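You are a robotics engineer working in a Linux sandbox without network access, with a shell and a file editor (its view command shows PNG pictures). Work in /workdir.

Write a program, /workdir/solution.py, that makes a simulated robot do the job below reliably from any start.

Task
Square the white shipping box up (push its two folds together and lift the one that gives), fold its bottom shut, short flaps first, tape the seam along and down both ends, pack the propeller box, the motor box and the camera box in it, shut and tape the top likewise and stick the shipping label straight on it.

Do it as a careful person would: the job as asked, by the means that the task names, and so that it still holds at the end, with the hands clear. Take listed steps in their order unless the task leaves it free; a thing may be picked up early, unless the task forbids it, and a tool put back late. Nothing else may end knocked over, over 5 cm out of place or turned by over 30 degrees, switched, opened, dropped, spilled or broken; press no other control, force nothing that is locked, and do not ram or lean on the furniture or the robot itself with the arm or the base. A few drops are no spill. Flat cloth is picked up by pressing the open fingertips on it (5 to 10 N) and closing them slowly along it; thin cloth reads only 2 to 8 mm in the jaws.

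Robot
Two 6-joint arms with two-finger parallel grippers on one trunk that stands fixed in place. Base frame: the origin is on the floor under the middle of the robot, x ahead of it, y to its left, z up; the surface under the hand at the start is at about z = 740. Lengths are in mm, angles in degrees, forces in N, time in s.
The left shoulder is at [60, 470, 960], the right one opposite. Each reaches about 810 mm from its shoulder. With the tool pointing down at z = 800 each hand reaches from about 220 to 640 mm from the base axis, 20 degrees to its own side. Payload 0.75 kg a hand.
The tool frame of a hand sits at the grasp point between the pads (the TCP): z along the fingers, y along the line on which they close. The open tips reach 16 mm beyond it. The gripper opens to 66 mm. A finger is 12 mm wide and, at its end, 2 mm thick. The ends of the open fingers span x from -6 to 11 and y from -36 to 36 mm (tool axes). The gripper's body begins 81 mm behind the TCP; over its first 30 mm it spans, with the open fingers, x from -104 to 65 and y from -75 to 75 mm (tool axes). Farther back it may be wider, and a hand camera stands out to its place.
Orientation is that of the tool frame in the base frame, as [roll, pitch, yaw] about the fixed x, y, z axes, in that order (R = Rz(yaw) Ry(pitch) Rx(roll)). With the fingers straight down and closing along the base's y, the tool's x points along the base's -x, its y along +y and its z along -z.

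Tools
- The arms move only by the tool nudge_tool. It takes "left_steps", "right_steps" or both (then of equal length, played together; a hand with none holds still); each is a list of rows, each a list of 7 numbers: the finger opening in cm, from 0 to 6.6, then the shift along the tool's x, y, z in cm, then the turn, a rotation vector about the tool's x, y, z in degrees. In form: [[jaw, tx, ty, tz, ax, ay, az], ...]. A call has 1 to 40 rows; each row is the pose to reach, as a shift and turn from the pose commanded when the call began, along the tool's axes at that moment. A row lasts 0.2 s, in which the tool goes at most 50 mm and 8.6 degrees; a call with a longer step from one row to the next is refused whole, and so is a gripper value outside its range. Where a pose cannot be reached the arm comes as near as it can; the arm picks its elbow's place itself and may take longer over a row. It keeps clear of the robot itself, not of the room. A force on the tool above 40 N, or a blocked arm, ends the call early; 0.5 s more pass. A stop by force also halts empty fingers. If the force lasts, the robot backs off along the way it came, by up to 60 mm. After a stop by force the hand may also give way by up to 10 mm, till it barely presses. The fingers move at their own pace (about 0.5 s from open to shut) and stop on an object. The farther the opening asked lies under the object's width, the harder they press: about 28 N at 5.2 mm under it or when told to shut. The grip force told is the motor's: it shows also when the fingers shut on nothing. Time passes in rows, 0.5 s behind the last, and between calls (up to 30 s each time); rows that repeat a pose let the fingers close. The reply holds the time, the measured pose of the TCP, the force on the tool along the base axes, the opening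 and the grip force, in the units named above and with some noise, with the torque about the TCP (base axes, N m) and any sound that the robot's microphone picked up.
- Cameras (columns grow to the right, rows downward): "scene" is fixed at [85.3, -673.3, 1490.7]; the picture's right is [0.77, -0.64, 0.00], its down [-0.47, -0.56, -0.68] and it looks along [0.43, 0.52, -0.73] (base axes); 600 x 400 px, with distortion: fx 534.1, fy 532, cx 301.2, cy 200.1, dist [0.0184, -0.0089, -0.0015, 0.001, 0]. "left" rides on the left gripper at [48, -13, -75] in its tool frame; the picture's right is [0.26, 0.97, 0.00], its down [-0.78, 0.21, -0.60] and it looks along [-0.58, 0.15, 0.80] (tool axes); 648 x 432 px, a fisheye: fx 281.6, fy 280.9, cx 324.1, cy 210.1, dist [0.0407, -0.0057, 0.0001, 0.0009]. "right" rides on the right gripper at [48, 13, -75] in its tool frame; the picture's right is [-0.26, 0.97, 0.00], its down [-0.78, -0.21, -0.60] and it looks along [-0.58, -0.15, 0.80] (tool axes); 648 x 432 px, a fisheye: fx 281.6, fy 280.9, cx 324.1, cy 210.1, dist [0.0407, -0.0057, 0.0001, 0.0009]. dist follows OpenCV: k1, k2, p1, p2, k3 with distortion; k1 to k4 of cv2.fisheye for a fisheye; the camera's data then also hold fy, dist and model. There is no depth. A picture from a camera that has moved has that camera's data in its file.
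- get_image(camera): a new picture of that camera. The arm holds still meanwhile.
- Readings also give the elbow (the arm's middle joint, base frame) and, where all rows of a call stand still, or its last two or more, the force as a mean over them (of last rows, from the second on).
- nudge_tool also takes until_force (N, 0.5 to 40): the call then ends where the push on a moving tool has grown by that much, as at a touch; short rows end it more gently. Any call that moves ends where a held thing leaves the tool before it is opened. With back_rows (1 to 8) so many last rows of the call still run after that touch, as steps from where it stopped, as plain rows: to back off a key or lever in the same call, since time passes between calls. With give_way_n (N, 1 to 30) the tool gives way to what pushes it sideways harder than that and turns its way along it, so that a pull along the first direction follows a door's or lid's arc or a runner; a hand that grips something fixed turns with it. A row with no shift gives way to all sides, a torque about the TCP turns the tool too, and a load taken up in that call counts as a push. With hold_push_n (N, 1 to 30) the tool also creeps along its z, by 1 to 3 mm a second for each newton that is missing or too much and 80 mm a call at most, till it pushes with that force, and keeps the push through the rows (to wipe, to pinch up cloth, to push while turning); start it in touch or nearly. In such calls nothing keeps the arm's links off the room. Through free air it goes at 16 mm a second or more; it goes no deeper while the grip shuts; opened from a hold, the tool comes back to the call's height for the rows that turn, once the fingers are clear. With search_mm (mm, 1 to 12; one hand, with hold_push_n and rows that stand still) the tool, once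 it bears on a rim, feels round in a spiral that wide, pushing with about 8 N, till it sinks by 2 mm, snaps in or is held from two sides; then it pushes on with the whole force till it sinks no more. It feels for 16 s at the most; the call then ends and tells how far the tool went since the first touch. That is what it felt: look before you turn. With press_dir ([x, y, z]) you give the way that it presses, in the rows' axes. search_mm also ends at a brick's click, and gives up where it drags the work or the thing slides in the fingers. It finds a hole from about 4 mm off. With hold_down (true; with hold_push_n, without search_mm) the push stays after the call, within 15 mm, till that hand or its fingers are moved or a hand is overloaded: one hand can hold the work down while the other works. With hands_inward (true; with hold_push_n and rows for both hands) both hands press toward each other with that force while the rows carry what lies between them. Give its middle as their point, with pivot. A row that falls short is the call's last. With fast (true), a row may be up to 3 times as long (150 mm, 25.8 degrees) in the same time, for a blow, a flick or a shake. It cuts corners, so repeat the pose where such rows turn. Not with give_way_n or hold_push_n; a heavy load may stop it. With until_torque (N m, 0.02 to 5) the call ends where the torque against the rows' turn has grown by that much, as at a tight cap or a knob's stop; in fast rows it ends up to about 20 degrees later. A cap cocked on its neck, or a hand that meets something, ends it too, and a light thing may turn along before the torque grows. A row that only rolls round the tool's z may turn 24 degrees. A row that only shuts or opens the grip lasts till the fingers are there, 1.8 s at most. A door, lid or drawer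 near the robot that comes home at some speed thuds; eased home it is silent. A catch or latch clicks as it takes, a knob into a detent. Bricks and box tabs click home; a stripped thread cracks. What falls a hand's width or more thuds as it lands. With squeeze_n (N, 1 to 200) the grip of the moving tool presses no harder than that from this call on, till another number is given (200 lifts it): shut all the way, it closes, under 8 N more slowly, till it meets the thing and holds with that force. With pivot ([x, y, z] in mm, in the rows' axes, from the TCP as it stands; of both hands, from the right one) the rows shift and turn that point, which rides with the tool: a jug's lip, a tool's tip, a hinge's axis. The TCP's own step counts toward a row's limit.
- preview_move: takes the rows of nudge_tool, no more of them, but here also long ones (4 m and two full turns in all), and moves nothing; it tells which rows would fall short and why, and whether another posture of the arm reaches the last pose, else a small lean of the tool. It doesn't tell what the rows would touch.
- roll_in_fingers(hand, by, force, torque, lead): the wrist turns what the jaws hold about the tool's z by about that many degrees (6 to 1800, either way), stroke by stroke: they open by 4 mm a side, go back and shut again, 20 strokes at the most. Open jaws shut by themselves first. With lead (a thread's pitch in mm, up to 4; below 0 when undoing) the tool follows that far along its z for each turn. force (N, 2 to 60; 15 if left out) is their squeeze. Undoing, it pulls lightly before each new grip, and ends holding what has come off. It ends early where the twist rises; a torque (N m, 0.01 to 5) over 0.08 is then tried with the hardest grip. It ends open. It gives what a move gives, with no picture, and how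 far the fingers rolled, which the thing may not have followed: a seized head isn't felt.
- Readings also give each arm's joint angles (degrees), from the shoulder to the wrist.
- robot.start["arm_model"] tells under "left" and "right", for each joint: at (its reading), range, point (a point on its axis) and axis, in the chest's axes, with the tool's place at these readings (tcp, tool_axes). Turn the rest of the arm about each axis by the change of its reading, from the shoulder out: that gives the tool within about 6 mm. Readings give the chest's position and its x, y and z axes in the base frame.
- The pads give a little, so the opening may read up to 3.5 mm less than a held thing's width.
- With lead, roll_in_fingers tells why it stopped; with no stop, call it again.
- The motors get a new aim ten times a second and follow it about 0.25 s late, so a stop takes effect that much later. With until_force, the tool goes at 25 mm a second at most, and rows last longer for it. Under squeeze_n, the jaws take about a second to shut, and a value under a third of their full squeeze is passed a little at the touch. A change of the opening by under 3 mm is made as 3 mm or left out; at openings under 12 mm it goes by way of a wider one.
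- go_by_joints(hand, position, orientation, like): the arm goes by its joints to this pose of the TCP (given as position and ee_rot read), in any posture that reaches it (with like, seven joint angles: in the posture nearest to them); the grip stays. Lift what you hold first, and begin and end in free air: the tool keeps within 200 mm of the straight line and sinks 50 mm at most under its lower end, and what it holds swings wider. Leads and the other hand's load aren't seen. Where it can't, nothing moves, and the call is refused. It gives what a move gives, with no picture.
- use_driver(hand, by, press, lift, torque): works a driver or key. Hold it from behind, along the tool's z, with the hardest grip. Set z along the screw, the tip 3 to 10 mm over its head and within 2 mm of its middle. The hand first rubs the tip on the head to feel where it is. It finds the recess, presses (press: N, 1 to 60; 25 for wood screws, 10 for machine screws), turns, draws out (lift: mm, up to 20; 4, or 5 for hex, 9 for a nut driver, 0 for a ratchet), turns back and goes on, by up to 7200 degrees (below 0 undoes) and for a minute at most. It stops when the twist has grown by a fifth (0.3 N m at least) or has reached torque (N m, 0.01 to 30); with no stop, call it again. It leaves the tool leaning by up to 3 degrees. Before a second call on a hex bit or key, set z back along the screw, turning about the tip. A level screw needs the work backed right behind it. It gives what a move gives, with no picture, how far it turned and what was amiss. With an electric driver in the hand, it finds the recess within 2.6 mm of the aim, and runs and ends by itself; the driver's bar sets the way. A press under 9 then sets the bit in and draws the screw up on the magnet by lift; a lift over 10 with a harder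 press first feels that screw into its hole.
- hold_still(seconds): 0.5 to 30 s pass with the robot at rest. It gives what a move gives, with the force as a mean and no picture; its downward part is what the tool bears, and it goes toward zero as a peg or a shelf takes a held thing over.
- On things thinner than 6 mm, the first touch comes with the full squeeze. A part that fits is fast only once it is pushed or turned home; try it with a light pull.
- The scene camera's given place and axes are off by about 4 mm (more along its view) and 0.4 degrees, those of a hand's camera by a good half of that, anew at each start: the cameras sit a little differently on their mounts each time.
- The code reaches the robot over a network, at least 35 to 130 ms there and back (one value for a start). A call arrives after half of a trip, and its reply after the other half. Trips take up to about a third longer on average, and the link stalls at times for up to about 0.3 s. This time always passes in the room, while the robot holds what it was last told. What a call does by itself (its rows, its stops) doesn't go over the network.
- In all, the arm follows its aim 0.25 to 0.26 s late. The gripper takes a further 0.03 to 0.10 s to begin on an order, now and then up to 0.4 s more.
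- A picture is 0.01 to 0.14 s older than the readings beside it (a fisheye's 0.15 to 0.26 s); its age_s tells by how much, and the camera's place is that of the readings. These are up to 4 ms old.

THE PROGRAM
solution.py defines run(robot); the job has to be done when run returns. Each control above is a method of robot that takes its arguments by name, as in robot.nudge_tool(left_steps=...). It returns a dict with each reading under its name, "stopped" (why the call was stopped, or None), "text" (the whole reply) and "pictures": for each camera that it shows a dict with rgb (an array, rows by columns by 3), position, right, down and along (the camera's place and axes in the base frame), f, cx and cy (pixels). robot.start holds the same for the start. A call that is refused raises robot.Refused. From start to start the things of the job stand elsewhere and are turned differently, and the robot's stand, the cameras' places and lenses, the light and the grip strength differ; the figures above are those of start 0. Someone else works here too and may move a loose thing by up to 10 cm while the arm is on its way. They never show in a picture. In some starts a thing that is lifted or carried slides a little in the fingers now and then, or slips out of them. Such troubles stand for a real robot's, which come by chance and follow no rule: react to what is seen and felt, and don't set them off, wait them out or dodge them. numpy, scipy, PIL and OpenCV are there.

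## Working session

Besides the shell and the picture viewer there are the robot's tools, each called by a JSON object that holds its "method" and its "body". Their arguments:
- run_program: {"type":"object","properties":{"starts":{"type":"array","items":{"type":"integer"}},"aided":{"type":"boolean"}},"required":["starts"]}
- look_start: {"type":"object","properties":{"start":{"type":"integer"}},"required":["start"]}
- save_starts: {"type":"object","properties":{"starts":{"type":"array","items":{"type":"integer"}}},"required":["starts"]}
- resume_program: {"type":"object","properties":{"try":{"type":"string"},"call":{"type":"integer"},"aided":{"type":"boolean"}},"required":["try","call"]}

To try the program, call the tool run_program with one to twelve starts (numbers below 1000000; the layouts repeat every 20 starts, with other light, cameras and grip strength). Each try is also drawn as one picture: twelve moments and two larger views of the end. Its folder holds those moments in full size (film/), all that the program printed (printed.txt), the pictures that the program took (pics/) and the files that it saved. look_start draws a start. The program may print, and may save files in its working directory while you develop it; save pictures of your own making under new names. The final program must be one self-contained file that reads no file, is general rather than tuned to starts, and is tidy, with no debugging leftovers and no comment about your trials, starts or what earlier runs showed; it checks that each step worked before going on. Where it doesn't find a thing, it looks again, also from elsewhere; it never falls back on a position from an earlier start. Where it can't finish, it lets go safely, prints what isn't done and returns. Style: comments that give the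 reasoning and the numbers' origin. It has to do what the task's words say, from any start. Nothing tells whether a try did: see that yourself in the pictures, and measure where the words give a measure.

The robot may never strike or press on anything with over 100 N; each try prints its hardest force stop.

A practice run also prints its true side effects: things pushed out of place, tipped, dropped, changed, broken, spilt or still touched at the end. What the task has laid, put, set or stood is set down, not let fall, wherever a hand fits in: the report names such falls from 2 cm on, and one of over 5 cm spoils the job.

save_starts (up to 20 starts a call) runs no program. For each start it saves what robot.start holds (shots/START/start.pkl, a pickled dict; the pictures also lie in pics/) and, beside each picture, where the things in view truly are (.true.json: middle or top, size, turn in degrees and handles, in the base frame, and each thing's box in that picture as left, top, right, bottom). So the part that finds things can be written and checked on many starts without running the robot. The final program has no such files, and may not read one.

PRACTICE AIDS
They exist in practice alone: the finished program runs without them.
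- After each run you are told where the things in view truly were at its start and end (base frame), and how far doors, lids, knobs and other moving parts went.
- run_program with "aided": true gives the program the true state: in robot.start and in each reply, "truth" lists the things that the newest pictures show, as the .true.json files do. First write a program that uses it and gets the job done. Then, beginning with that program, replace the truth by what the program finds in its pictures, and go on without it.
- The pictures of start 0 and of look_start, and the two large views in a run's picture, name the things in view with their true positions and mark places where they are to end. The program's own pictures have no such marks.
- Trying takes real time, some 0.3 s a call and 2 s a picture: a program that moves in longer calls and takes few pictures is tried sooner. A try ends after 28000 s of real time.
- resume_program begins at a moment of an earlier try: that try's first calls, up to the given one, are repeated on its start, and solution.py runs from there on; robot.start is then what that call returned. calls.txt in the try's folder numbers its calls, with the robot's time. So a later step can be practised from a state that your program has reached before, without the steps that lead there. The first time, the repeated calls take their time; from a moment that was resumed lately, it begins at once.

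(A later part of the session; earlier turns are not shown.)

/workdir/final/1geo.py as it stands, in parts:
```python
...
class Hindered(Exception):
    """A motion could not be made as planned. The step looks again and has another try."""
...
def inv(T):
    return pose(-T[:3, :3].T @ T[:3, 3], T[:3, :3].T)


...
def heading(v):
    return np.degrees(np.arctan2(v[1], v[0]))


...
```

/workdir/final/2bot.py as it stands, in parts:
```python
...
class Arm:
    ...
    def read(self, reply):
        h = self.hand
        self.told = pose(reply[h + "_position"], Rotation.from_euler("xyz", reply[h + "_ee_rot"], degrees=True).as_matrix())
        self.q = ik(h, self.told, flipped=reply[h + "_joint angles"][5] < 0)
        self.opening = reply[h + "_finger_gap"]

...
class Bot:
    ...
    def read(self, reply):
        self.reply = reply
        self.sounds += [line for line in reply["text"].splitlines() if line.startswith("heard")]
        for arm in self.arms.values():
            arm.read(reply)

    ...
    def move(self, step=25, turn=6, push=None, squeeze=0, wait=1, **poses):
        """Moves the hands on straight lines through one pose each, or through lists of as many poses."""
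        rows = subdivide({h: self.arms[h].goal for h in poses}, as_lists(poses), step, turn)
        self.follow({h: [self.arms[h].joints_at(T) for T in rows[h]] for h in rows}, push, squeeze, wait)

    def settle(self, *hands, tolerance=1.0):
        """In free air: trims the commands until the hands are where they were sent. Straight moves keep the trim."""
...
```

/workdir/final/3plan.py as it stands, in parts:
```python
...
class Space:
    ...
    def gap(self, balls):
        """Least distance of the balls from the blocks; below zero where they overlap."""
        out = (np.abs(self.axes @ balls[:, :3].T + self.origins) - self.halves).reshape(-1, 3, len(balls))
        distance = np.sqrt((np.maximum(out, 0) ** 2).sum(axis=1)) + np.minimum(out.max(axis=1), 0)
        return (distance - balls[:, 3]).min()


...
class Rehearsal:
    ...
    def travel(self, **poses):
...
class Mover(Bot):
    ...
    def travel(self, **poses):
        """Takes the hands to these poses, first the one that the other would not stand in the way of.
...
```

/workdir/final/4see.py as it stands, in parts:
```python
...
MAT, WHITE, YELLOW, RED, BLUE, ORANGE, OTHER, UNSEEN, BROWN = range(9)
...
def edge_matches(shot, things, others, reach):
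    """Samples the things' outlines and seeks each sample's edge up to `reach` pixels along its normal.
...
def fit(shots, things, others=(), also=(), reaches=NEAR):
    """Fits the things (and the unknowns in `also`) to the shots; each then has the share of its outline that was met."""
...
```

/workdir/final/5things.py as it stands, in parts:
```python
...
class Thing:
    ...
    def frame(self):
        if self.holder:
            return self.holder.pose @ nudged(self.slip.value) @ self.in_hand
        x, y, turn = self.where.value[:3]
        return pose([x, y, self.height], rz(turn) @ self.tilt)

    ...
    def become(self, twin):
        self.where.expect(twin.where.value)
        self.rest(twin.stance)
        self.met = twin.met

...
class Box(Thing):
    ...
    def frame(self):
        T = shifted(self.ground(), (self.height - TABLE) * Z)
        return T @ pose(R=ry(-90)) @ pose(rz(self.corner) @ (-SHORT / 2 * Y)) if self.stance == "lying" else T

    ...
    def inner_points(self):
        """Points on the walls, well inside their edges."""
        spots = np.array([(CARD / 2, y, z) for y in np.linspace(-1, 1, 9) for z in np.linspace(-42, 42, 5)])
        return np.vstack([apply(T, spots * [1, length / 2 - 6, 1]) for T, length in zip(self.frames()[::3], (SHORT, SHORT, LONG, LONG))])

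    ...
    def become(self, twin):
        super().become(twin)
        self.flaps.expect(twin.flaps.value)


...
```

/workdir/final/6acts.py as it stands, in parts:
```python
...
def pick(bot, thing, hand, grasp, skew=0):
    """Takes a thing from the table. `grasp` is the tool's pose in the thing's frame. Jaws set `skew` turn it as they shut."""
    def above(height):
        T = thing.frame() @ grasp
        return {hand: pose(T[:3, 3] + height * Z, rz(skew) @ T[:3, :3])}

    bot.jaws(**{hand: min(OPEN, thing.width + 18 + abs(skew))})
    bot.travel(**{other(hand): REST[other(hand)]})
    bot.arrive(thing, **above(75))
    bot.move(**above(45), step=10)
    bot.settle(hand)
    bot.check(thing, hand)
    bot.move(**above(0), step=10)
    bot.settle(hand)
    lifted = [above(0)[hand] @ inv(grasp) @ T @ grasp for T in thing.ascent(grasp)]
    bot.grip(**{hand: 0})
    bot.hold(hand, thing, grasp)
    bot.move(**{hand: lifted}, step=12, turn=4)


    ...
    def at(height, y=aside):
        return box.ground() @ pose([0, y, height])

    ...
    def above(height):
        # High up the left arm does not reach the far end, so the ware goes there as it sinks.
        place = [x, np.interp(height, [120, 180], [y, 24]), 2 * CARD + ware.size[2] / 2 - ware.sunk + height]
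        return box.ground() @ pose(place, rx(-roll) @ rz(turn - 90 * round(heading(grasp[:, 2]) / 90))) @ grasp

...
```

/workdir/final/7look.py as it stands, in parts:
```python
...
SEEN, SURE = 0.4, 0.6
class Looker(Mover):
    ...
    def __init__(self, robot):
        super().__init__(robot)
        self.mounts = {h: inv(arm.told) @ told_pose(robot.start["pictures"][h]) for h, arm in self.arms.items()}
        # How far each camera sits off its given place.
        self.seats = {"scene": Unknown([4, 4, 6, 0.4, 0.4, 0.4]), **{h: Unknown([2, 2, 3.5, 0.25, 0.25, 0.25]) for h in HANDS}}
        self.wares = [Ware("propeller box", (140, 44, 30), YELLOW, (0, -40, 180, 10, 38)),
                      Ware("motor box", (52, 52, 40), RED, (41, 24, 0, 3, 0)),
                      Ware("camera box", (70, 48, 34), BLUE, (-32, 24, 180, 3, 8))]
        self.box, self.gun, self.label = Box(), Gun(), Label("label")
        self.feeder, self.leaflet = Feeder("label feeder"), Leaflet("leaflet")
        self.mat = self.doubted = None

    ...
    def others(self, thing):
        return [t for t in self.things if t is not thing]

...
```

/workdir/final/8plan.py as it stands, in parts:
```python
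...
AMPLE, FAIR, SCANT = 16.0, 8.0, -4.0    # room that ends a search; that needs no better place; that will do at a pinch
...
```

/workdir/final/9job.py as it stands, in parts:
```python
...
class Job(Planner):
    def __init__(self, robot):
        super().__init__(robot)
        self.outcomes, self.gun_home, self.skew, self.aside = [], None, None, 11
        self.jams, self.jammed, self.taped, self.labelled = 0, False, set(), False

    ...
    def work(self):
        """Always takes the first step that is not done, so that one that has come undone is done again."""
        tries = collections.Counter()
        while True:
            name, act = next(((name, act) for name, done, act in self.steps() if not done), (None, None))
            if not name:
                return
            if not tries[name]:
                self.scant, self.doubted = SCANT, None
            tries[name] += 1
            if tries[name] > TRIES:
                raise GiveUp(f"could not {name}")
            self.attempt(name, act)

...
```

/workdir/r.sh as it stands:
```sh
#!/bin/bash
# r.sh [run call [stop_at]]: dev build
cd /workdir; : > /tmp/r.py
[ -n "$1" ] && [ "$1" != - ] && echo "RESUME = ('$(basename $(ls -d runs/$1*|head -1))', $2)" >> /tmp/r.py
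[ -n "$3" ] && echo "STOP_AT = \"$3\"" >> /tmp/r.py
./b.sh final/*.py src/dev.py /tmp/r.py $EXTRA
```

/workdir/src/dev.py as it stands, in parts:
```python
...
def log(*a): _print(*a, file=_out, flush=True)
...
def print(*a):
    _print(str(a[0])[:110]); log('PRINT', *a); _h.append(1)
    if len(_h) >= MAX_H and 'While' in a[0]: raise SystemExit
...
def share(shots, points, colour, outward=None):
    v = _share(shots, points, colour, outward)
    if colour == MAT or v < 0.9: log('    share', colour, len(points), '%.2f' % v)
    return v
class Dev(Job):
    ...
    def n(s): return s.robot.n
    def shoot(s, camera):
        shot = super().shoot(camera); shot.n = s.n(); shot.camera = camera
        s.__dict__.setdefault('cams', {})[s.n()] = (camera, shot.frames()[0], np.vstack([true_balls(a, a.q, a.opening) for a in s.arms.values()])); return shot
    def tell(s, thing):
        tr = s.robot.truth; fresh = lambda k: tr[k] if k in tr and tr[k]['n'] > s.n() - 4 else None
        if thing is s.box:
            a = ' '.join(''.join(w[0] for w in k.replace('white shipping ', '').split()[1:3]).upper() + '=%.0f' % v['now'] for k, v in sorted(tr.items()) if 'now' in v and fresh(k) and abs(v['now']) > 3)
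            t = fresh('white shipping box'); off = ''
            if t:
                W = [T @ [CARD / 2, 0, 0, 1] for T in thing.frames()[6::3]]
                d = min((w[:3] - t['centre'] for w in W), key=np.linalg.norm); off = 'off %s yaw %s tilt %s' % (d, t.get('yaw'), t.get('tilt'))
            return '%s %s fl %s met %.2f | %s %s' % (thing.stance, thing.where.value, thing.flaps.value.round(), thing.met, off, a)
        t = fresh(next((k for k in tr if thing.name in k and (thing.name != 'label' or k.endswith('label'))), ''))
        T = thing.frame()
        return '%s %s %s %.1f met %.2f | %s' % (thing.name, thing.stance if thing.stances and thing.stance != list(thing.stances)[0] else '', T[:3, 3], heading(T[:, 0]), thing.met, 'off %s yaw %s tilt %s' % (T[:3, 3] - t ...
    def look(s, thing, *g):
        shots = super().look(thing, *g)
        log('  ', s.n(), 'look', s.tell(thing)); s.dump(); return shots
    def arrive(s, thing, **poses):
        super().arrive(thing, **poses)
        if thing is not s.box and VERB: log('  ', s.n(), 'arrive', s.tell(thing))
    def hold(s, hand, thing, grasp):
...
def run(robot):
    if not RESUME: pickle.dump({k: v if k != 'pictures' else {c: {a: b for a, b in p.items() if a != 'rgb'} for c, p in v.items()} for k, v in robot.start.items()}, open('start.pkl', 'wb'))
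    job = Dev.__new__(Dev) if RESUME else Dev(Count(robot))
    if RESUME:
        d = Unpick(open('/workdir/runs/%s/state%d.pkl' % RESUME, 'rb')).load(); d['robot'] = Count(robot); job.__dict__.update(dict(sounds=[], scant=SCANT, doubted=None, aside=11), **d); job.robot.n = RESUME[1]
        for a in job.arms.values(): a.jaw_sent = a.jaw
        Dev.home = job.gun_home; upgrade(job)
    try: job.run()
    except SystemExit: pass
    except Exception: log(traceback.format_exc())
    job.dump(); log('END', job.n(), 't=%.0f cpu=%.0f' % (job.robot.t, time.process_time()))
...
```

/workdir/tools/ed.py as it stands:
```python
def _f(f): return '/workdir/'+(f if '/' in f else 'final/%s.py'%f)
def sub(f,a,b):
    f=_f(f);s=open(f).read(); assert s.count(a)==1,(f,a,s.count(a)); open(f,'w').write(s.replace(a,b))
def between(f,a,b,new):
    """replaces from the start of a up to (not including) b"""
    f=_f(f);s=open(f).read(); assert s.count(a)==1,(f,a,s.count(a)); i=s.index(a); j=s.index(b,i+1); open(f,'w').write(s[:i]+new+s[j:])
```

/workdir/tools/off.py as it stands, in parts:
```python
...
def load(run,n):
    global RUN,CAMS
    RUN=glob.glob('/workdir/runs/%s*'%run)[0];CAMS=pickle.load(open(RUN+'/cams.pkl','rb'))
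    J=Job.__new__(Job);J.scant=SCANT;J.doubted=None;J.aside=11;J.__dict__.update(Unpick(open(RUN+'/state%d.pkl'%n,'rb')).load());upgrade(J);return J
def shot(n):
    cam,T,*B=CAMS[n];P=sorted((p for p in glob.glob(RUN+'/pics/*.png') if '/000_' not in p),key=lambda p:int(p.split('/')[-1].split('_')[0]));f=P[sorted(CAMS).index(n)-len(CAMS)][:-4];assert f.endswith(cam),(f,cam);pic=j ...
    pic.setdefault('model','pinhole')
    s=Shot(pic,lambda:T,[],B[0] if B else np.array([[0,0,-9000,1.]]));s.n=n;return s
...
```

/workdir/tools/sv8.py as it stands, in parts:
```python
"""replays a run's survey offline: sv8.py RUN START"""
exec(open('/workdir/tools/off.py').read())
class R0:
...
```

```bash
cd /workdir; cat final/5things.py
```

```text
# ---------------------------------------------------------------------------------------------------------------
# The things of the job. Their sizes were measured in the pictures.


def cuboid(size, centre=(0, 0, 0)):
    return np.array(list(itertools.product((-0.5, 0.5), repeat=3))) * size + centre


class Thing:
    """A rigid thing, on the table (`where` holds x, y and its turn) or in a hand (`slip` is how it has slid there).

    `shapes` are its coloured solids, `own_blocks` the room that it takes, `levels` the heights and colours by which it is
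    sought, within `region` and `turns`. After a fall it may rest in any of its `stances`.
    """

    mass, middle, tip, width, shaded, sunk = 0.05, np.zeros(3), np.zeros(3), 0.0, False, 0.0
    stance, stances, tilt = None, [], np.eye(3)

    def __init__(self, name):
        self.name, self.holder, self.in_hand, self.met, self.packed = name, None, None, 0.0, False
        # Jaws fix a thing along their own y; it slides across that and turns about it.
        self.where, self.slip = Unknown([60, 60, 30]), Unknown([6, 1.5, 6, 2, 8, 2])

    @property
    def unknowns(self):
        return [self.slip if self.holder else self.where]

    def frame(self):
        if self.holder:
            return self.holder.pose @ nudged(self.slip.value) @ self.in_hand
        x, y, turn = self.where.value[:3]
        return pose([x, y, self.height], rz(turn) @ self.tilt)

    def frames(self):
        return [self.frame()] * len(self.shapes)

    def solids(self):
        return [(apply(T, corners), colour) for T, (corners, colour) in zip(self.frames(), self.shapes)]

    def blocks(self):
        return [(self.frame() @ T, half) for T, half in self.own_blocks]

    def own_balls(self):
        return fill(self.own_blocks)

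    def ascent(self, grasp):
        """The poses through which it is lifted, relative to where it lies."""
        return [pose(height * Z) for height in (8, 40, 75)]

    def rest(self, stance):
        self.stance = stance

    def at(self, *where, stance=None):
        """A copy that stands elsewhere, for planning."""
        twin = copy.copy(self)
        twin.holder, twin.where = None, Unknown(self.where.spread, [*where, *self.where.value[len(where):]])
        if stance:
            twin.rest(stance)
        return twin

    def guesses(self):
        return [self.at()] + [self.at(stance=stance) for stance in self.stances if stance != self.stance]

    def become(self, twin):
        self.where.expect(twin.where.value)
        self.rest(twin.stance)
        self.met = twin.met

    def taken_by(self, arm, in_hand):
        self.holder, self.in_hand, arm.held = arm, in_hand, self
        self.slip.expect(0)

    def set_free(self):
        T = self.frame()
        self.where.expect([*T[:2, 3], heading(T[:, 0])])
        self.holder.held = self.holder = None


class Ware(Thing):
    """One of the three small boxes.

    Its slot: x, y and turn in the shipping box, the roll that keeps the hand off the near flap, and how far from its
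    middle it is held. The hand fits in only with its rail along the box, so the wares lie crosswise; and they keep to
    the middle, where the short flaps do not reach when they are creased.
    """

    region, turns = ((160, 700), (-250, 450)), np.arange(-90, 90, 5)

    def __init__(self, name, size, colour, slot):
        super().__init__(name)
        self.colour, self.slot = colour, slot
        a, b, c = size
        self.stances = [sides for sides in dict.fromkeys([size, (a, c, b), (b, c, a)]) if sides[2] < 2 * sides[0]]
        self.rest(size)

    def rest(self, stance):
        """A stance is the length, width and height that it then has."""
        self.stance, self.size, self.width, self.height = stance, vec(*stance), stance[1], TABLE + stance[2] / 2
        self.shapes, self.own_blocks = [(cuboid(stance), self.colour)], [block([0, 0, 0], stance)]
        self.levels, self.own_balls = [(TABLE + stance[2] - 8, self.colour)], fill(self.own_blocks)


class Gun(Thing):
    """The tape gun: x from the handle to the head, z across the roll, away from the plate. Its tip is the roller's axis."""

    mass, middle, tip, width = 0.45, vec(22, -3, 0), vec(137.5, -52, 0), 21.0
    region, turns = ((160, 720), (-780, 200)), np.arange(0, 360, 4)
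    roll, hub = (np.array([rz(a) @ [r, 0, z] for a in range(0, 360, 10) for z in zs]) + [35, 7, 0] for r, zs in ((54, (-24, 24)), (38, (24, 24.1))))
    handle = np.vstack([cuboid(size, [-89, -17, 0]) for size in ([127, 21, 26], [123, 11, 36])])
    plate = np.array([(x, y, z) for x, y in ((-42, -32), (-42, 24), (64, 25), (145, -46), (132, -55)) for z in (-29, -27)])
    own_blocks = [block([35, 7, 0], [108, 56, 56], rz(a)) for a in (0, 60, 120)] + [
        block([-89, -17, 0], [127, 22, 36]), block([113, -35, 0], [85, 28, 56], rz(-35)), block([-25, 0, -26], [50, 50, 6])]
    # For each side that it can rest on: its tilt, the height of its frame, and the levels.
    stances = {"plate": (np.eye(3), 29, [(50, ORANGE), (40, BLUE)]), "hub": (ry(-3.5) @ rx(180), 27, [(25, ORANGE), (30, BLUE)]),
               "roller": (rx(90) @ rz(8), 48, [(70, ORANGE), (20, BLUE)]), "roll": (rx(-90) @ rz(-21), 48, [(65, ORANGE), (30, BLUE)])}

    def __init__(self):
        super().__init__("tape gun")
        self.rest("plate")

    def rest(self, stance):
        self.stance, (self.tilt, height, levels) = stance, self.stances[stance]
        self.height, self.levels = TABLE + height, [(TABLE + z, colour) for z, colour in levels]

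    @property
    def shapes(self):
        """A hand that has its camera on the side of the head sees the hub, whose dark rim is the clearest outline."""
        if self.holder and self.in_hand[0, 0] > 0:
            return [(self.hub, BLUE)]
        return [(self.roll, ORANGE), (self.handle, BLUE)] + [(self.plate, WHITE)] * (self.stance == "hub")

    def raised(self, angle, back=0, up=0):
        """Its pose relative to where it lies, when it is raised by the handle while the head stays on the table."""
        side = -1 if self.stance == "hub" else 1
        head = vec(149, 0, -28 * side)
        return pose(head + [-back, 0, up * side], ry(angle * side)) @ pose(-head)

    def ascent(self, grasp):
        """A weak grip lets the head sag unless it hangs by 40 degrees or more. That is harmless in the plain grasp."""
        if grasp[0, 0] < 0:
            return super().ascent(grasp)
        return [self.raised(*stage) for stage in ((3,), (16,), (29,), (42, 0, 1), (52, 35, 15), (62, 105, 40))]


class Label(Thing):
    """The label on its feeder: x points from its free end, which overhangs by 24 mm, to the end that sticks."""

    mass, height, levels = 0.0, TABLE + 75, [(TABLE + 75, WHITE)]
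    region, turns = ((330, 750), (-80, 360)), np.arange(-60, 61, 4)
    shapes, own_blocks = [(cuboid([114, 76, 0.2]), WHITE)], [block([0, 0, 0], [114, 76, 4])]


class Feeder(Thing):
    """It is placed by the label on it."""

    height, shapes, own_blocks = TABLE + 37.5, [], [block([26, 0, 0], [118, 120, 75])]


class Leaflet(Thing):
    """It stands like a roof, with the ridge along y."""

    height, levels = TABLE, [(TABLE + 5, WHITE), (TABLE + 60, WHITE)]
    region, turns = ((560, 920), (-420, 60)), np.arange(-30, 31, 3)
    shapes = [(np.array([[x, y, z] for y in (-210, 210) for x, z in ((-96.5, 0), (96.5, 0), (0, 265))]), WHITE)]
    own_blocks = [block([side * 43.5, 0, 131], [10, 420, 282], ry(-side * 20)) for side in (1, -1)]


LONG, SHORT, CARD, FLAP = 220.0, 150.0, 3.5, 75.0    # inside
LONG_HINGE, SHORT_HINGE = 50.5, 46.5                 # from the walls' middle: the short flaps fold under the long ones
HINGES = (SHORT_HINGE, SHORT_HINGE, LONG_HINGE, LONG_HINGE)


class Box(Thing):
    """The shipping box. Its y runs along the long walls, its z along the tube, toward the flaps that are worked on.

    `where` also holds the corner angle (0 flat, 90 square), `flaps` the angles (0 upright, 90 shut) of those flaps at
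    +y, -y, +x and -x. It lies on the long wall at -x, stands on its open top flaps, or stands on its shut bottom.
    """

    region = (200, 600), (-330, 100)
    shapes = [(part, WHITE) for length, hinge in zip((SHORT, SHORT, LONG, LONG), HINGES) for part in (
        cuboid([CARD, length, 2 * hinge], [CARD / 2, 0, 0]), *[cuboid([CARD, length - 6, FLAP], [0, 0, FLAP / 2])] * 2)]

    def __init__(self):
        super().__init__("shipping box")
        self.where, self.flaps = Unknown([60, 60, 30, 10], [0, 0, 0, 2]), Unknown([3] * 4)
        self.stance = "lying"

    @property
    def unknowns(self):
        return [self.where] if self.stance == "lying" else [self.where, self.flaps]

    @property
    def height(self):
        return TABLE + {"lying": CARD, "on flaps": LONG_HINGE + FLAP, "on bottom": LONG_HINGE + CARD / 2}[self.stance]

    @property
    def turns(self):
        return np.arange(-45, 46 if self.stance == "lying" else 135, 3)

    @property
    def shaded(self):
        return self.stance != "lying"

    @property
    def levels(self):
        return [(self.height + dz, WHITE) for dz in ((3 + SHORT / 2 * sin(self.corner - 2),) if self.stance == "lying" else (-40, 40))]

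    @property
    def corner(self):
        return self.where.value[3]

    def ground(self):
        """On the table, under the middle of the tube or, while it lies, of the wall that it lies on."""
        x, y, turn = self.where.value[:3]
        return pose([x, y, TABLE], rz(turn))

    def frame(self):
        T = shifted(self.ground(), (self.height - TABLE) * Z)
        return T @ pose(R=ry(-90)) @ pose(rz(self.corner) @ (-SHORT / 2 * Y)) if self.stance == "lying" else T

    def rim(self):
        """Level with the hinges of the long flaps; shut, these lie with half their thickness above it."""
        return self.frame() @ pose(LONG_HINGE * Z)

    def frames(self):
        middle, across = self.frame(), rz(self.corner) @ -Y
        walls = [pose(LONG / 2 * Y, rz(self.corner)), pose(-LONG / 2 * Y, rz(self.corner + 180)),
                 pose(SHORT / 2 * across), pose(-SHORT / 2 * across, rz(180))]
        below = rx(180) @ ry(-90 * (self.stance == "on bottom"))
        return [middle @ wall @ part for wall, hinge, angle in zip(walls, HINGES, self.flaps.value) for part in (
            np.eye(4), pose([CARD / 2, 0, hinge], ry(-angle)), pose([CARD / 2, 0, -hinge], below))]

    def blocks(self):
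        return [(T @ pose(corners.mean(axis=0)), np.ptp(corners, axis=0) / 2) for T, (corners, _) in zip(self.frames(), self.shapes)]

    def balls(self):
        return np.vstack([moved(T, balls) for T, balls in zip(self.frames(), PANEL_BALLS)])

    def inner_points(self):
        """Points on the walls, well inside their edges."""
        spots = np.array([(CARD / 2, y, z) for y in np.linspace(-1, 1, 9) for z in np.linspace(-42, 42, 5)])
        return np.vstack([apply(T, spots * [1, length / 2 - 6, 1]) for T, length in zip(self.frames()[::3], (SHORT, SHORT, LONG, LONG))])

    def floor_points(self):
        """Points inside the upright box, level with the tops of the wares."""
        return apply(self.ground(), [(x, y, 36) for x in range(-70, 71, 7) for y in range(-105, 106, 7)])

    def tape_track(self):
        """Points that the tape has to cover on the seam and on each end, with the normals there."""
        rim = self.rim()
        seam = apply(rim, [(x, y, CARD) for x in (-9, 9) for y in range(-104, 105, 8)]), rim[:3, 2]
        return [seam] + [(apply(rim, [(x, side * (LONG / 2 + CARD), z) for x in (-9, 9) for z in range(-40, -9, 5)]), side * rim[:3, 1]) for side in (1, -1)]

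    def footing(self):
        """The corners on which it rests."""
        if self.stance == "lying":
            return apply(self.ground(), cuboid([2 * LONG_HINGE, LONG + SHORT, 0], [0, -SHORT / 2, 0]))
        return np.vstack([apply(T, [[0, -LONG / 2, 0], [0, LONG / 2, 0]]) for T in self.frames()[6::3]])

    def at(self, *where, corner=None, stance=None, flaps=None):
        twin = super().at(*where, stance=stance)
        twin.where.expect([*twin.where.value[:3], twin.corner if corner is None else corner])
        twin.flaps = Unknown(self.flaps.spread, self.flaps.value if flaps is None else flaps)
        return twin

    def become(self, twin):
        super().become(twin)
        self.flaps.expect(twin.flaps.value)


PANEL_BALLS = [fill([block(corners.mean(axis=0), np.ptp(corners, axis=0))]) for corners, _ in Box.shapes]
```

```bash
cd /workdir; cat tools/off.py; cat tools/lg.sh; ls runs | tail -32 | tr '\n' ' '; grep -l "has been moved" runs/1*/out.txt | wc -l; for r in runs/1[0-3]*; do [ -f $r/out.txt ] && grep -B2 "has been moved" $r/out.txt | cut -c1-120 | sed "s|^|$(basename $r) |"; done | head -50
```

```text
"""offline view of a run: J=load(run,state); shot(n); draw(shots,things)"""
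import sys,pickle,glob,json,os
from PIL import Image,ImageDraw
for f in sorted(glob.glob('/workdir/final/[1-9]*.py')): exec(compile(open(f).read(),f,'exec'))
np.set_printoptions(suppress=True,linewidth=200,precision=1)
class Unpick(pickle.Unpickler):
    def persistent_load(s,k): return None if k=='robot' else globals()[k]
def load(run,n):
    global RUN,CAMS
    RUN=glob.glob('/workdir/runs/%s*'%run)[0];CAMS=pickle.load(open(RUN+'/cams.pkl','rb'))
    J=Job.__new__(Job);J.scant=SCANT;J.doubted=None;J.aside=11;J.__dict__.update(Unpick(open(RUN+'/state%d.pkl'%n,'rb')).load());upgrade(J);return J
def shot(n):
    cam,T,*B=CAMS[n];P=sorted((p for p in glob.glob(RUN+'/pics/*.png') if '/000_' not in p),key=lambda p:int(p.split('/')[-1].split('_')[0]));f=P[sorted(CAMS).index(n)-len(CAMS)][:-4];assert f.endswith(cam),(f,cam);pic=json.load(open(f+'.json'));pic['rgb']=np.array(Image.open(f+'.png').convert('RGB'))
    pic.setdefault('model','pinhole')
    s=Shot(pic,lambda:T,[],B[0] if B else np.array([[0,0,-9000,1.]]));s.n=n;return s
PAL=np.array([(0,110,0),(255,255,255),(255,255,0),(255,0,0),(0,0,255),(255,140,0),(90,90,90),(0,0,0),(140,80,20)],np.uint8)
def draw(shots,things,others=(),kinds=True,cols=None,reach=3,out='/workdir/v/m.png',crop=None):
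    rows=[]
    for s in shots:
        im=s.rgb.copy();pts=[]
        for t,(solid,P,N,off) in edge_matches(s,things,others,reach).items():
            for p,o in zip(s.pixels(P),off):
                if np.isfinite(p).all(): cv2.circle(im,(int(round(p[0])),int(round(p[1]))),1,(0,255,255) if abs(o)<1.5 else (255,0,255),-1);pts.append(p)
        ims=[im]+([PAL[s.kind]] if kinds else [])
        if crop and pts:
            c=np.clip(np.mean(pts,axis=0),crop/2,np.array(im.shape[1::-1])-crop/2).astype(int);ims=[i[c[1]-crop//2:c[1]+crop//2,c[0]-crop//2:c[0]+crop//2] for i in ims]
        else: ims=[np.pad(i,((0,432-i.shape[0]),(0,648-i.shape[1]),(0,0))) for i in ims]
        ims[0]=cv2.putText(np.ascontiguousarray(ims[0]),str(s.n),(3,14),0,0.5,(255,255,0));rows.append(np.hstack(ims))
    cols=cols or 1;rows+=[rows[0]*0]*(-len(rows)%cols)
    Image.fromarray(np.vstack([np.hstack(rows[k:k+cols]) for k in range(0,len(rows),cols)])).save(out)
exec(open('/workdir/tools/why.py').read())
def upgrade(job):
    for t in [job.gun, job.gun_home]:
        if t.stance is None: t.rest('plate')
    for w in job.wares:
        if w.stance is None: w.__dict__.update({k: v for k, v in Ware(w.name, tuple(int(x) for x in w.size), w.shapes[0][1], w.slot).__dict__.items() if k in ('colour', 'stances', 'stance')})
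#!/bin/bash
# lg.sh run_start from to : compact log between call numbers
f=$(ls -d /workdir/runs/$1* | head -1)/out.txt
sed -E 's/ +/ /g; s/\(the readings are.*//; s/; the commanded pose.*//; s/ (BB|FB|LB|RB|BW|RW)=[0-9]+//g; s/ t=[0-9]+//; s/the force on the tool passed its limit//' $f | awk -v a=${2:-0} -v b=${3:-9999} '{ if ($1 ~ /^[0-9]+$/) n=$1; else if ($1=="STEP"||$1=="call") n=$2; if ($2 ~ /^(left|right)$/) n=m; m=n; if (n+0>=a && n+0<=b) print }' | cut -c1-${W:-170}
114_start47 115_start47 116_start48 116_start49 116_start50 116_start51 117_start50 118_start50 119_start50 120_start48 121_start48 122_start48 123_start50 124_start50 125_start50 126_start50 127_start50 128_start50 129_start41 129_start43 129_start50 130_start50 131_start50 132_start50 133_start50 134_start50 135_start50 136_start50 137_start50 138_start50 139_start50 140_start50 9
103_start46 STEP 553 pack the camera box t=973 cpu=71
103_start46   553 pick camera room 30 ()
103_start46 PRINT While trying to pack the camera box: the camera box has been moved.
104_start44 STEP 776 tape the bottom t=1066 cpu=14
104_start44   776 pick tape g room 37 ()
104_start44 PRINT While trying to tape the bottom: the tape gun has been moved.
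104_start44 --
104_start44 STEP 803 tape the bottom t=1107 cpu=16
104_start44   803 pick tape g room 23 ()
104_start44 PRINT While trying to tape the bottom: the tape gun has been moved.
104_start44 --
104_start44 STEP 865 tape the bottom t=1225 cpu=19
104_start44   865 pick tape g room 23 ()
104_start44 PRINT While trying to tape the bottom: the tape gun has been moved.
104_start44 --
104_start44 STEP 927 tape the bottom t=1342 cpu=23
104_start44   927 pick tape g room 23 ()
104_start44 PRINT While trying to tape the bottom: the tape gun has been moved.
104_start44 --
104_start44 STEP 989 tape the bottom t=1461 cpu=26
104_start44   989 pick tape g room 23 ()
104_start44 PRINT While trying to tape the bottom: the tape gun has been moved.
108_start44          -45 right stretch [ 614. -687. 1018.]
108_start44          -18 right things [ 388. -846.  770.] 28 [ 409. -858.  759.]
108_start44 PRINT While trying to lay the tape gun ready: the tape gun has been moved.
112_start44 heave (400, -500, 60, 'hub') (-120, -1, 0, 200) room 63
112_start44 []
112_start44 PRINT While trying to tape the bottom: the tape gun has been moved.
112_start44 --
112_start44 heave (400, -500, 60, 'hub') (-120, -1, 0, 200) room 63
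112_start44 []
112_start44 PRINT While trying to tape the bottom: the tape gun has been moved.
112_start44 --
112_start44 heave (400, -500, 60, 'hub') (-120, -1, 0, 200) room 63
112_start44 []
112_start44 PRINT While trying to tape the bottom: the tape gun has been moved.
112_start44 --
112_start44 heave (400, -500, 60, 'hub') (-120, -1, 0, 200) room 63
112_start44 []
112_start44 PRINT While trying to tape the bottom: the tape gun has been moved.
112_start44 --
112_start44 heave (400, -500, 60, 'hub') (-120, -1, 0, 200) room 63
112_start44 []
112_start44 PRINT While trying to tape the bottom: the tape gun has been moved.
116_start50 STEP 51 lay the tape gun ready t=97 cpu=13
116_start50   51 pick tape g room 76 ()
116_start50 PRINT While trying to lay the tape gun ready: the tape gun has been moved.
116_start51 STEP 443 pack the propeller box t=808 cpu=77
116_start51   443 pick propel room 10 ()
116_start51 PRINT While trying to pack the propeller box: the propeller box has been moved.
```

```bash
cd /workdir; cat > /tmp/g2.py <<'E'
exec(open('/workdir/tools/off.py').read())
import re
for run in ['129_start41','129_start43','129_start50','116_start48','116_start49','116_start51','116_start50']:
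    L=open('/workdir/runs/%s/out.txt'%run).read().split('\n'); step=None
    for i,l in enumerate(L):
        if l.startswith('STEP'): step=int(l.split()[1])
        m=re.match(r'\s+(\d+) pick tape g',l)
        if not m: continue
        J=load(run,step); n=int(m.group(1)); ns=[k for k in sorted(CAMS) if k>n and CAMS[k][0]=='right'][:2]
        if ns[1]-ns[0]>8: continue
        S=[shot(k) for k in ns]; out=[]
        g=J.gun.at(); fit(S[:1],[g],J.others(J.gun)); T=g.frame(); out.append('met %.2f n=%d'%(g.met,sum(len(v[0]) for v in edge_matches(S[0],[g],[],3).values())))
        for sub in (S[1:],S):
            h=g.at(); fit(sub,[h],J.others(J.gun)); D=inv(T)@h.frame(); out.append('%s %.1f met %.2f'%(D[:2,3],heading(D[:,0]),h.met))
        hold=next((x for x in L[i+1:i+4] if ' hold ' in x),'')
        print(run,n,' | '.join(out),hold[hold.find('moved'):])
E
python3 /tmp/g2.py
```

```text
129_start41 51 met 0.59 n=131 | [ 8.5 -1.3] -0.9 met 0.60 | [ 0.3 -0.1] -0.0 met 0.58 moved [-0.   0.  -0.3] [ 0.  -6.2  0. ]
129_start41 275 met 0.49 n=172 | [ 0.2 -0.1] -0.2 met 0.46 | [ 0.1 -0.1] -0.1 met 0.47 
129_start41 586 met 0.51 n=178 | [-0. -0.] -0.2 met 0.50 | [-0. -0.] -0.1 met 0.50 
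129_start41 748 met 0.55 n=127 | [11.9 -2.2] -1.7 met 0.59 | [0.3 0.1] -0.1 met 0.56 moved [0.  0.  4.1] [  0.  -18.6   0. ]
129_start43 51 met 0.73 n=131 | [10.4 -1.4] -1.1 met 0.66 | [0.4 0. ] -0.1 met 0.66 moved [0. 0. 0.] [0. 0. 0.]
129_start43 330 met 0.54 n=170 | [ 0.2 -0. ] 0.0 met 0.49 | [ 0.1 -0. ] 0.0 met 0.53 
129_start43 679 met 0.49 n=185 | [0.7 0.7] 0.2 met 0.47 | [0.4 0.4] 0.1 met 0.52 
129_start43 819 met 0.59 n=128 | [ 9.2 -0.8] -1.0 met 0.62 | [0.6 0.3] 0.0 met 0.63 
129_start43 883 met 0.61 n=130 | [ 9.6 -1.1] -1.1 met 0.62 | [0.3 0.2] 0.0 met 0.60 
129_start43 946 met 0.65 n=132 | [ 6.2 -1.3] -0.6 met 0.66 | [ 1.1 -0.2] 0.0 met 0.70 
129_start43 1010 met 0.60 n=126 | [ 8.4 -1. ] -0.8 met 0.63 | [ 0.8 -0.1] -0.1 met 0.64 
129_start43 1074 met 0.30 n=131 | [0. 0.] 0.0 met 0.00 | [-0.1  0.4] -0.6 met 0.37 
129_start43 1135 met 0.67 n=131 | [ 8.5 -0.8] -1.1 met 0.64 | [0.3 0.4] 0.0 met 0.67 
129_start43 1200 met 0.63 n=132 | [ 8.5 -1. ] -0.9 met 0.61 | [0.5 0.1] -0.0 met 0.66 
129_start50 51 met 0.35 n=132 | [0. 0.] 0.0 met 0.00 | [-0.   0.1] -0.0 met 0.33 
129_start50 114 met 0.67 n=131 | [ 8.1 -1.4] -1.1 met 0.68 | [ 0.5 -0. ] -0.0 met 0.66 moved [0. 0. 0.] [0. 0. 0.]
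129_start50 437 met 0.55 n=154 | [0.  0.6] -0.3 met 0.47 | [0.  0.3] -0.2 met 0.51 
116_start48 51 met 0.57 n=129 | [0.  0.2] -1.9 met 0.80 | [-1.4  0.1] -1.0 met 0.60 
116_start48 714 met 0.49 n=185 | [0.2 0.6] 1.3 met 0.34 | [-0.2  0.4] 0.0 met 0.44 
116_start48 805 met 0.48 n=186 | [ 0.9 -0.6] 1.1 met 0.34 | [ 0.3 -0.1] -0.1 met 0.41 
116_start48 977 met 0.57 n=128 | [-0. -0.] -1.5 met 0.76 | [0.2 0.8] -0.1 met 0.63 moved [ 0.2  0.  -3. ] [ 0.  -5.6  0. ]
116_start49 263 met 0.57 n=182 | [ 0.1 -3.4] 2.9 met 0.38 | [ 0.2 -0.4] 0.0 met 0.50 
116_start49 731 met 0.62 n=126 | [-0.1 -2.1] -1.9 met 0.74 | [-0.  0.] -0.2 met 0.61 moved [0. 0. 0.] [0. 0. 0.]
116_start51 51 met 0.50 n=127 | [-0.  -0.3] -1.0 met 0.66 | [0.  0.3] -0.1 met 0.58 moved [-0.2  0.  -3.9] [ 0.  -5.7  0. ]
116_start51 607 met 0.49 n=153 | [0.4 0.6] -0.0 met 0.34 | [0.1 0. ] 0.1 met 0.45 
116_start51 770 met 0.54 n=124 | [-0.  -0.8] -1.4 met 0.75 | [0.1 0.3] -0.3 met 0.63 
116_start50 51 met 0.36 n=131 | [-1.   2.9] -5.0 met 0.19 | [-0.   0.1] -0.1 met 0.37 
116_start50 115 met 0.67 n=130 | [-0.  -0.1] -1.0 met 0.83 | [-0.1  0.3] -0.3 met 0.75 moved [0. 0. 0.] [0. 0. 0.]
116_start50 450 met 0.51 n=165 | [ 1.4 -0.1] 4.8 met 0.42 | [-0.1  0.8] -0.0 met 0.44 
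```

```bash
cd /workdir; cat final/3plan.py
```

```text
# ---------------------------------------------------------------------------------------------------------------
# Keeping clear. Things are blocks, the arms and what they hold are balls (x, y, z, radius).


def block(centre, size, R=None):
    return pose(centre, R), np.asarray(size, float) / 2


def moved(T, balls):
    return np.column_stack([apply(T, balls[:, :3]), balls[:, 3]])


def fill(blocks):
    """Balls that fill the blocks."""
    balls = []
    for T, half in blocks:
        r = half.min()
        spots = [np.linspace(r - h, h - r, int(np.ceil((h - r) / max(r, 19))) + 1) for h in half]
        balls += [[*apply(T, p), 1.15 * r] for p in itertools.product(*spots)]
    return np.array(balls)


class Space:
    def __init__(self, blocks):
        back = np.array([inv(T)[:3] for T, _ in blocks])
        self.axes, self.origins = back[:, :, :3].reshape(-1, 3), back[:, :, 3].reshape(-1, 1)
        self.halves = np.array([half for _, half in blocks]).reshape(-1, 1)

    def gap(self, balls):
        """Least distance of the balls from the blocks; below zero where they overlap."""
        out = (np.abs(self.axes @ balls[:, :3].T + self.origins) - self.halves).reshape(-1, 3, len(balls))
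        distance = np.sqrt((np.maximum(out, 0) ** 2).sum(axis=1)) + np.minimum(out.max(axis=1), 0)
        return (distance - balls[:, 3]).min()


# The robot's plate, which overhangs the table, and the mast on it; and the feet of the arms.
BODY = Space([block([-115, 0, 783], [600, 1400, 100]), block([-260, 0, 1300], [150, 200, 1000])])
FEET = Space([block(SHOULDER[h] - 50 * Z, [150, 150, 200]) for h in HANDS])
# In tool axes: the jaws' rail, their motor, the camera, the counterweight on the other side, the wrist; one finger.
HAND_BALLS = np.array([(0, y, -89, 24) for y in range(-56, 57, 28)] + [
    (-13, 0, -122, 35), (55, 13, -82, 18), (55, -13, -82, 18), (-50, 0, -120, 25), (-97, -22, -118, 30),
    (-97, 22, -118, 30), (-5, 0, -165, 38), (0, 0, -205, 38)], float)
FINGER_BALLS = np.array([(3, 2, 11, 5), (2, 5, -2, 9), (1, 9, -22, 16), (0, 13, -48, 25)], float)
LINK_RADIUS, LINK_BALLS, REACH = 36.0, 11, 603.0


def arm_balls(hand, q, opening, load=None):
    """Balls on upper arm and forearm, then on the hand's body, then on the fingers and on the load (in tool axes)."""
    T, points, _ = chain(hand, q)
    along = np.linspace(0, 1, 7)[:, None]
    links = np.vstack([points[1] + along[2:] * (points[2] - points[1]), points[2] + along[1:] * (points[3] - points[2])])
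    finger = FINGER_BALLS + [0, opening / 2, 0, 0]
    local = np.vstack([HAND_BALLS, finger, finger * [1, -1, 1, 1]] + ([] if load is None else [load]))
    return np.vstack([np.column_stack([links, np.full(LINK_BALLS, LINK_RADIUS)]), moved(T, local)])


def true_balls(arm, q, opening, load=None):
    return moved(arm.foot(), arm_balls(arm.hand, q + arm.errors.value[:6], opening, load))


def apart(ours, theirs):
    return (np.linalg.norm(ours[:, None, :3] - theirs[:, :3], axis=2) - ours[:, 3:] - theirs[:, 3]).min()


def body_gap(arm, q, opening, balls):
    """The robot keeps clear of its body by its readings, so that has to hold both as read and in truth."""
    true = min(BODY.gap(balls), FEET.gap(balls[LINK_BALLS:]))
    return min(true, BODY.gap(arm_balls(arm.hand, q, opening))) if true < 50 else true


class Cramped(Exception):
    """A rehearsed action has too little room."""


class Rehearsal:
    """Takes the same orders as the real bot but moves nothing: it finds the least room (mm) that an action would have."""

    def __init__(self, arms, space, need):
        self.arms, self.space, self.need, self.room = arms, space, need, np.inf
        self.jaw, self.load = {h: OPEN for h in HANDS}, {h: None for h in HANDS}
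        self.at, self.q, self.balls, self.swept = {}, {}, {}, []

    def limit(self, room):
        self.room = min(self.room, room)
        if self.room <= self.need:
            raise Cramped

    def travel(self, **poses):
        for h, T in poses.items():
            arm = self.arms[h]
            q = arm.joints_at(T)
            stretch = REACH - np.linalg.norm(T[:3, 3] - HAND * T[:3, 2] - SHOULDER[h])
            # A degree of a joint's range counts as 3 mm; the elbow's lower end is taken care of by the stretch.
            # A nearly straight wrist is to be avoided, but it still works.
            self.limit(min(stretch, 3 * (Q_MAX - q).min(), 3 * np.delete(q - Q_MIN, [2, 4]).min(), np.interp(q[4], [0, 8, 108], [-7, 0, 300])))
            balls = true_balls(arm, q, self.jaw[h], self.load[h])
            body = balls[:LINK_BALLS + len(HAND_BALLS)]
            # The balls stand out beyond the parts by some 5 mm, and fingers and load may well touch the table.
            self.limit(5 + min(self.space.gap(balls), body_gap(arm, q, self.jaw[h], balls), (body[:, 2] - body[:, 3]).min() - TABLE + 10))
            self.at[h], self.q[h], self.balls[h] = T, q, balls
            self.swept.append(balls)
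        if len(self.balls) == 2:
            self.limit(10 + apart(*self.balls.values()))

    def arrive(self, thing, **poses):
        self.travel(**poses)

    def check(self, thing, *hands):
        pass

    def pose(self, hand):
        return self.at[hand]

    def move(self, step=None, turn=None, push=None, squeeze=None, wait=None, **poses):
        paths = as_lists(poses)
        if self.at.keys() >= paths.keys():
            paths = subdivide(self.at, paths, 50, 25)
        count = len(next(iter(paths.values())))
        for k in range(count):
            now, before = {h: path[k] for h, path in paths.items()}, dict(self.q)
            if k == count - 1 or any(h not in self.at or max(np.array(gap(self.at[h], T)) / [25, 15]) > 1 for h, T in now.items()):
                self.travel(**now)
                # A wrist that whirls round passes its singularity or the end of its range.
                self.limit(min(90 - np.abs(self.q[h] - before.get(h, self.q[h])).max() for h in now))

    def jaws(self, **openings):
        self.jaw.update(openings)

    grip = jaws

    def hold(self, hand, thing, grasp):
        grasp = inv(thing.in_hand) if thing.holder else grasp
        self.load[hand] = moved(inv(grasp), thing.own_balls)
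        return grasp

    bear = hold

    def release(self, hand):
        self.load[hand] = None

    def sweep(self, balls):
        """Takes in the room that the moving box needs. Flat, it passes under the robot's plate."""
        self.limit(min(self.space.gap(balls), BODY.gap(np.vstack([balls[balls[:, 2] > TABLE + 25], [500, 0, 0, 0]]))))
        self.swept.append(balls + [0, 0, 0, 8])

    def settle(self, *hands, tolerance=None):
        pass

    def listen(self):
        pass

    def heard(self, sound):
        return True


class Mover(Bot):
    """Adds free travel that keeps clear of the things, of the robot's body and of the other arm."""

    def __init__(self, robot):
        super().__init__(robot)
        self.things, self.fixed = [], []
        self.chance = np.random.default_rng(0)

    def space(self, without=(), also=()):
        things = [thing for thing in self.things if thing not in without and not thing.holder]
        return Space(self.fixed + [b for thing in [*things, *also] for b in thing.blocks()])

    def pose(self, hand):
        return self.arms[hand].pose

    def load(self, hand):
        held = self.arms[hand].held
        return moved(held.in_hand, held.own_balls) if held else None

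    def balls(self, hand):
        arm = self.arms[hand]
        return true_balls(arm, arm.q, arm.opening, self.load(hand))

    def bear(self, hand, thing, grasp):
        arm = self.arms[hand]
        if arm.opening < thing.width - 8:
            raise Hindered(f"the {thing.name} is not in the fingers")
        if not thing.holder:
            thing.taken_by(arm, inv(grasp))

    def release(self, hand):
        self.arms[hand].held.set_free()

    def sweep(self, balls):
        """Only a rehearsal needs to know."""

    def rehearse(self, space, need, action, *arguments):
        """Rehearses an action, and breaks off where it has no more room than `need`."""
        rehearsal = Rehearsal(self.arms, space, need)
        try:
            action(rehearsal, *arguments)
        except Cramped:
            pass
        return rehearsal

    def route(self, hand, goal, margin=22.0):
        """Waypoints in joint space. Near its ends a route need be no clearer than the ends are; in a strait the margin shrinks."""
        arm, space, load = self.arms[hand], self.space(), self.load(hand)
        start, opening, theirs = arm.q, arm.opening, self.balls(other(hand))
        weights = vec(1, 1, 0.8, 0.35, 0.4, 0.25)

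        def length(dq):
            return np.abs(dq * weights).sum(axis=-1)

        def lever(q):
            """With this lever (mm) the load's weight would turn it between the pads."""
            if not arm.held:
                return 0
            return abs(np.cross(apply(arm.held.in_hand, arm.held.middle) - [3.5, 0, 6], fk(hand, q)[2, :3])[1])

        # The weakest grip just bears the tape gun on a lever of 45 mm; what turns there also creeps out of the fingers.
        longest = max(32, lever(start), lever(goal)) + 1

        def gaps(q):
            balls = true_balls(arm, q, opening, load)
            return vec(space.gap(balls), (balls[:, 2] - balls[:, 3]).min() - TABLE, body_gap(arm, q, opening, balls),
                       apart(balls, theirs) - 12, 99 * (lever(q) < longest))

        ends = [(q, gaps(q) - 1.5) for q in (start, goal)]

        def free(a, b):
            n = int(length(b - a) / 2) + 1
            for k in sorted(range(1, n + 1), key=lambda k: k * 0.618 % 1):
                q = a + (b - a) * k / n
                if (gaps(q) < np.minimum(margin, np.min([there + 1.2 * length(q - end) for end, there in ends], axis=0))).any():
                    return False
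            return True

        def link(a, b):
            """A free way from a to b, or None. If it can, a load goes straight: swung high, it would fall far should it slip."""
            line = [ik(hand, blend(fk(hand, a), fk(hand, b), s)) for s in np.linspace(0, 1, int(length(b - a) / 15) + 2)[1:-1]]
            line = [a, *line, b]
            smooth = all((Q_MIN < q).all() and (q < Q_MAX).all() for q in line[1:-1]) and np.abs(np.diff(line, axis=0)).max() < 60
            return next((way for way in [line] * bool(arm.held and smooth) + [[a, b]] if all(map(free, way, way[1:]))), None)

        path = link(start, goal)
        if path:
            return path
        # Two trees grow toward each other from both ends (RRT-Connect); then the path is cut short.
        low = np.maximum(np.minimum(start, goal) - vec(30, 45, 45, 40, 40, 25), Q_MIN)
        high = np.minimum(np.maximum(start, goal) + vec(30, 15, 45, 40, 40, 25), Q_MAX)
        trees = [[[start]], [[goal]]]
        for count in range(1500):
            grow, meet = trees[count % 2], trees[1 - count % 2]
            sample = self.chance.uniform(low, high)
            near = grow[length(np.array([branch[-1] for branch in grow]) - sample).argmin()]
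            new = near[-1] + min(1, self.chance.uniform(3, 40) / length(near[-1] - sample)) * (sample - near[-1])
            if not free(near[-1], new):
                continue
            grow.append(near + [new])
            mate = meet[length(np.array([branch[-1] for branch in meet]) - new).argmin()]
            if free(new, mate[-1]):
                path = (grow[-1] + mate[::-1])[::-1 if count % 2 else 1]
                for _ in range(60 if arm.held else 30):
                    i, j = sorted(self.chance.choice(len(path) - 1, 2, replace=False))
                    cut = link(*(path[k] + self.chance.uniform() * (path[k + 1] - path[k]) for k in (i, j)))
                    path = path[:i + 1] + cut + path[j + 1:] if cut else path
                return path
        if margin > 10:
            return self.route(hand, goal, margin - 7)
        raise Hindered(f"no free way for the {hand} arm")

    def travel(self, **poses):
        """Takes the hands to these poses, first the one that the other would not stand in the way of.

        Jaws that are to close do so beforehand, those that are to open afterwards.
        """
        openings = {h: self.arms[h].jaw for h in poses}
        self.grip(**{h: min(opening, self.arms[h].jaw_sent) for h, opening in openings.items()})
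        goals = {h: self.arms[h].joints_at(T) for h, T in poses.items()}
        order = sorted(poses, key=lambda h: -apart(true_balls(self.arms[h], goals[h], OPEN, self.load(h)), self.balls(other(h))))
        for h in order:
            arm, path = self.arms[h], self.route(h, goals[h])
            fine = [a + (b - a) * s for a, b in zip(path, path[1:]) for s in np.linspace(0, 1, int(2 * np.abs(b - a).max()) + 2)[1:]]
            step, turn = (25, 5) if arm.held else (40, 7.5)
            rows = [arm.q]
            for q, after in zip(fine, fine[1:]):
                far, turned = gap(fk(h, rows[-1]), fk(h, after))
                if far > step or turned > turn or np.abs(after - rows[-1]).max() > 9:
                    rows.append(q)
            arm.trim = np.zeros(6)
            self.follow({h: rows[1:] + [goals[h]]})
        self.grip(**openings)
```

```bash
cd /workdir; cat > /tmp/e.py <<'E'
exec(open('/workdir/tools/ed.py').read())
sub('7look','''        self.travel(**poses)
        self.check(thing, *poses)

    def check(self, thing, *hands):
        """Checks that a thing is still there. A small thing's place is measured anew from close by."""
        shots, guess = [self.shoot(camera) for camera in hands + ("scene",) * (thing is self.box)], thing.at()
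        fit(shots, [guess], self.others(thing))
        far, turned = gap(guess.frame(), thing.frame())
        if thing is self.box:
            # Either sign alone misleads: the hands hide much of the outline, and card in the shade looks as green as the mat.
            suspect = (guess.met < 0.25 or far > 8 or turned > 4) and share(shots, thing.inner_points(), MAT) > 0.04
            # An alarm is followed by a better look. If that found the box in its place, the alarm is not raised again.
            if suspect and (self.doubted is None or (np.array(gap(self.doubted, thing.frame())) > [7, 3]).any()):
                self.doubted = thing.frame()
                raise Hindered("the shipping box seems to have been moved")
        elif guess.met < SEEN or far > 15:
            raise Hindered(f"the {thing.name} has been moved")
        else:
            thing.become(guess)
''','''        self.travel(**poses)
        return self.check(thing, [*poses] + ["scene"] * (thing is self.box))

    def check(self, thing, cameras, earlier=()):
        """Checks that a thing is still there, and gives the pictures. A small thing's place is measured anew from them."""
        shots, guess = [*earlier, *map(self.shoot, cameras)], thing.at()
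        fit(shots, [guess], self.others(thing))
        far, turned = gap(guess.frame(), thing.frame())
        if thing is self.box:
            # Either sign alone misleads: the hands hide much of the outline, and card in the shade looks as green as the mat.
            suspect = (guess.met < 0.25 or far > 8 or turned > 4) and share(shots, thing.inner_points(), MAT) > 0.04
        else:
            suspect = guess.met < SEEN or far > 15
            thing.become(thing.at() if suspect else guess)
        # An alarm is followed by a better look. If that found the thing in its place, the alarm is not raised again.
        if suspect and all((np.array(gap(T, thing.frame())) > [7, 3]).any() for T in self.doubted):
            self.doubted.append(thing.frame())
            raise Hindered(f"the {thing.name} seems to have been moved")
        return shots
''')
sub('7look','self.mat = self.doubted = None','self.mat, self.doubted = None, []')
sub('9job','self.scant, self.doubted = SCANT, None','self.scant, self.doubted = SCANT, []')
sub('9job','None, None, 11','None, None, 9')
sub('3plan','def check(self, thing, *hands):','def check(self, thing, cameras, earlier):')
sub('6acts','''    bot.arrive(thing, **above(75))
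    bot.move(**above(45), step=10)
    bot.settle(hand)
    bot.check(thing, hand)''','''    shots = bot.arrive(thing, **above(75))
    bot.move(**above(45), step=10)
    bot.settle(hand)
    bot.check(thing, [hand], shots)''')
E
python3 /tmp/e.py; python3 - <<'E'
import re
p='/workdir/src/dev.py'; s=open(p).read()
s=s.replace('''        super().arrive(thing, **poses)
        if thing is not s.box and VERB: log('  ', s.n(), 'arrive', s.tell(thing))''','''        r = super().arrive(thing, **poses)
        if thing is not s.box and VERB: log('  ', s.n(), 'arrive', s.tell(thing))
        return r''').replace('doubted=None, aside=11','doubted=[], aside=9')
open(p,'w').write(s)
p='/workdir/tools/off.py'; s=open(p).read(); s=s.replace('J.doubted=None;J.aside=11','J.doubted=[];J.aside=9'); open(p,'w').write(s)
E
cp -r final final_bak17; EXTRA="" ./r.sh; grep -n "check(" final/*.py; cat b.sh
```

```text
built 2555
final/3plan.py:110:    def check(self, thing, cameras, earlier):
final/6acts.py:28:    bot.check(thing, [hand], shots)
final/7look.py:150:        return self.check(thing, [*poses] + ["scene"] * (thing is self.box))
final/7look.py:152:    def check(self, thing, cameras, earlier=()):
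#!/bin/bash
cd /workdir; cat "$@" > solution.py; python3 -m py_compile solution.py && echo built $(wc -l < solution.py)
```

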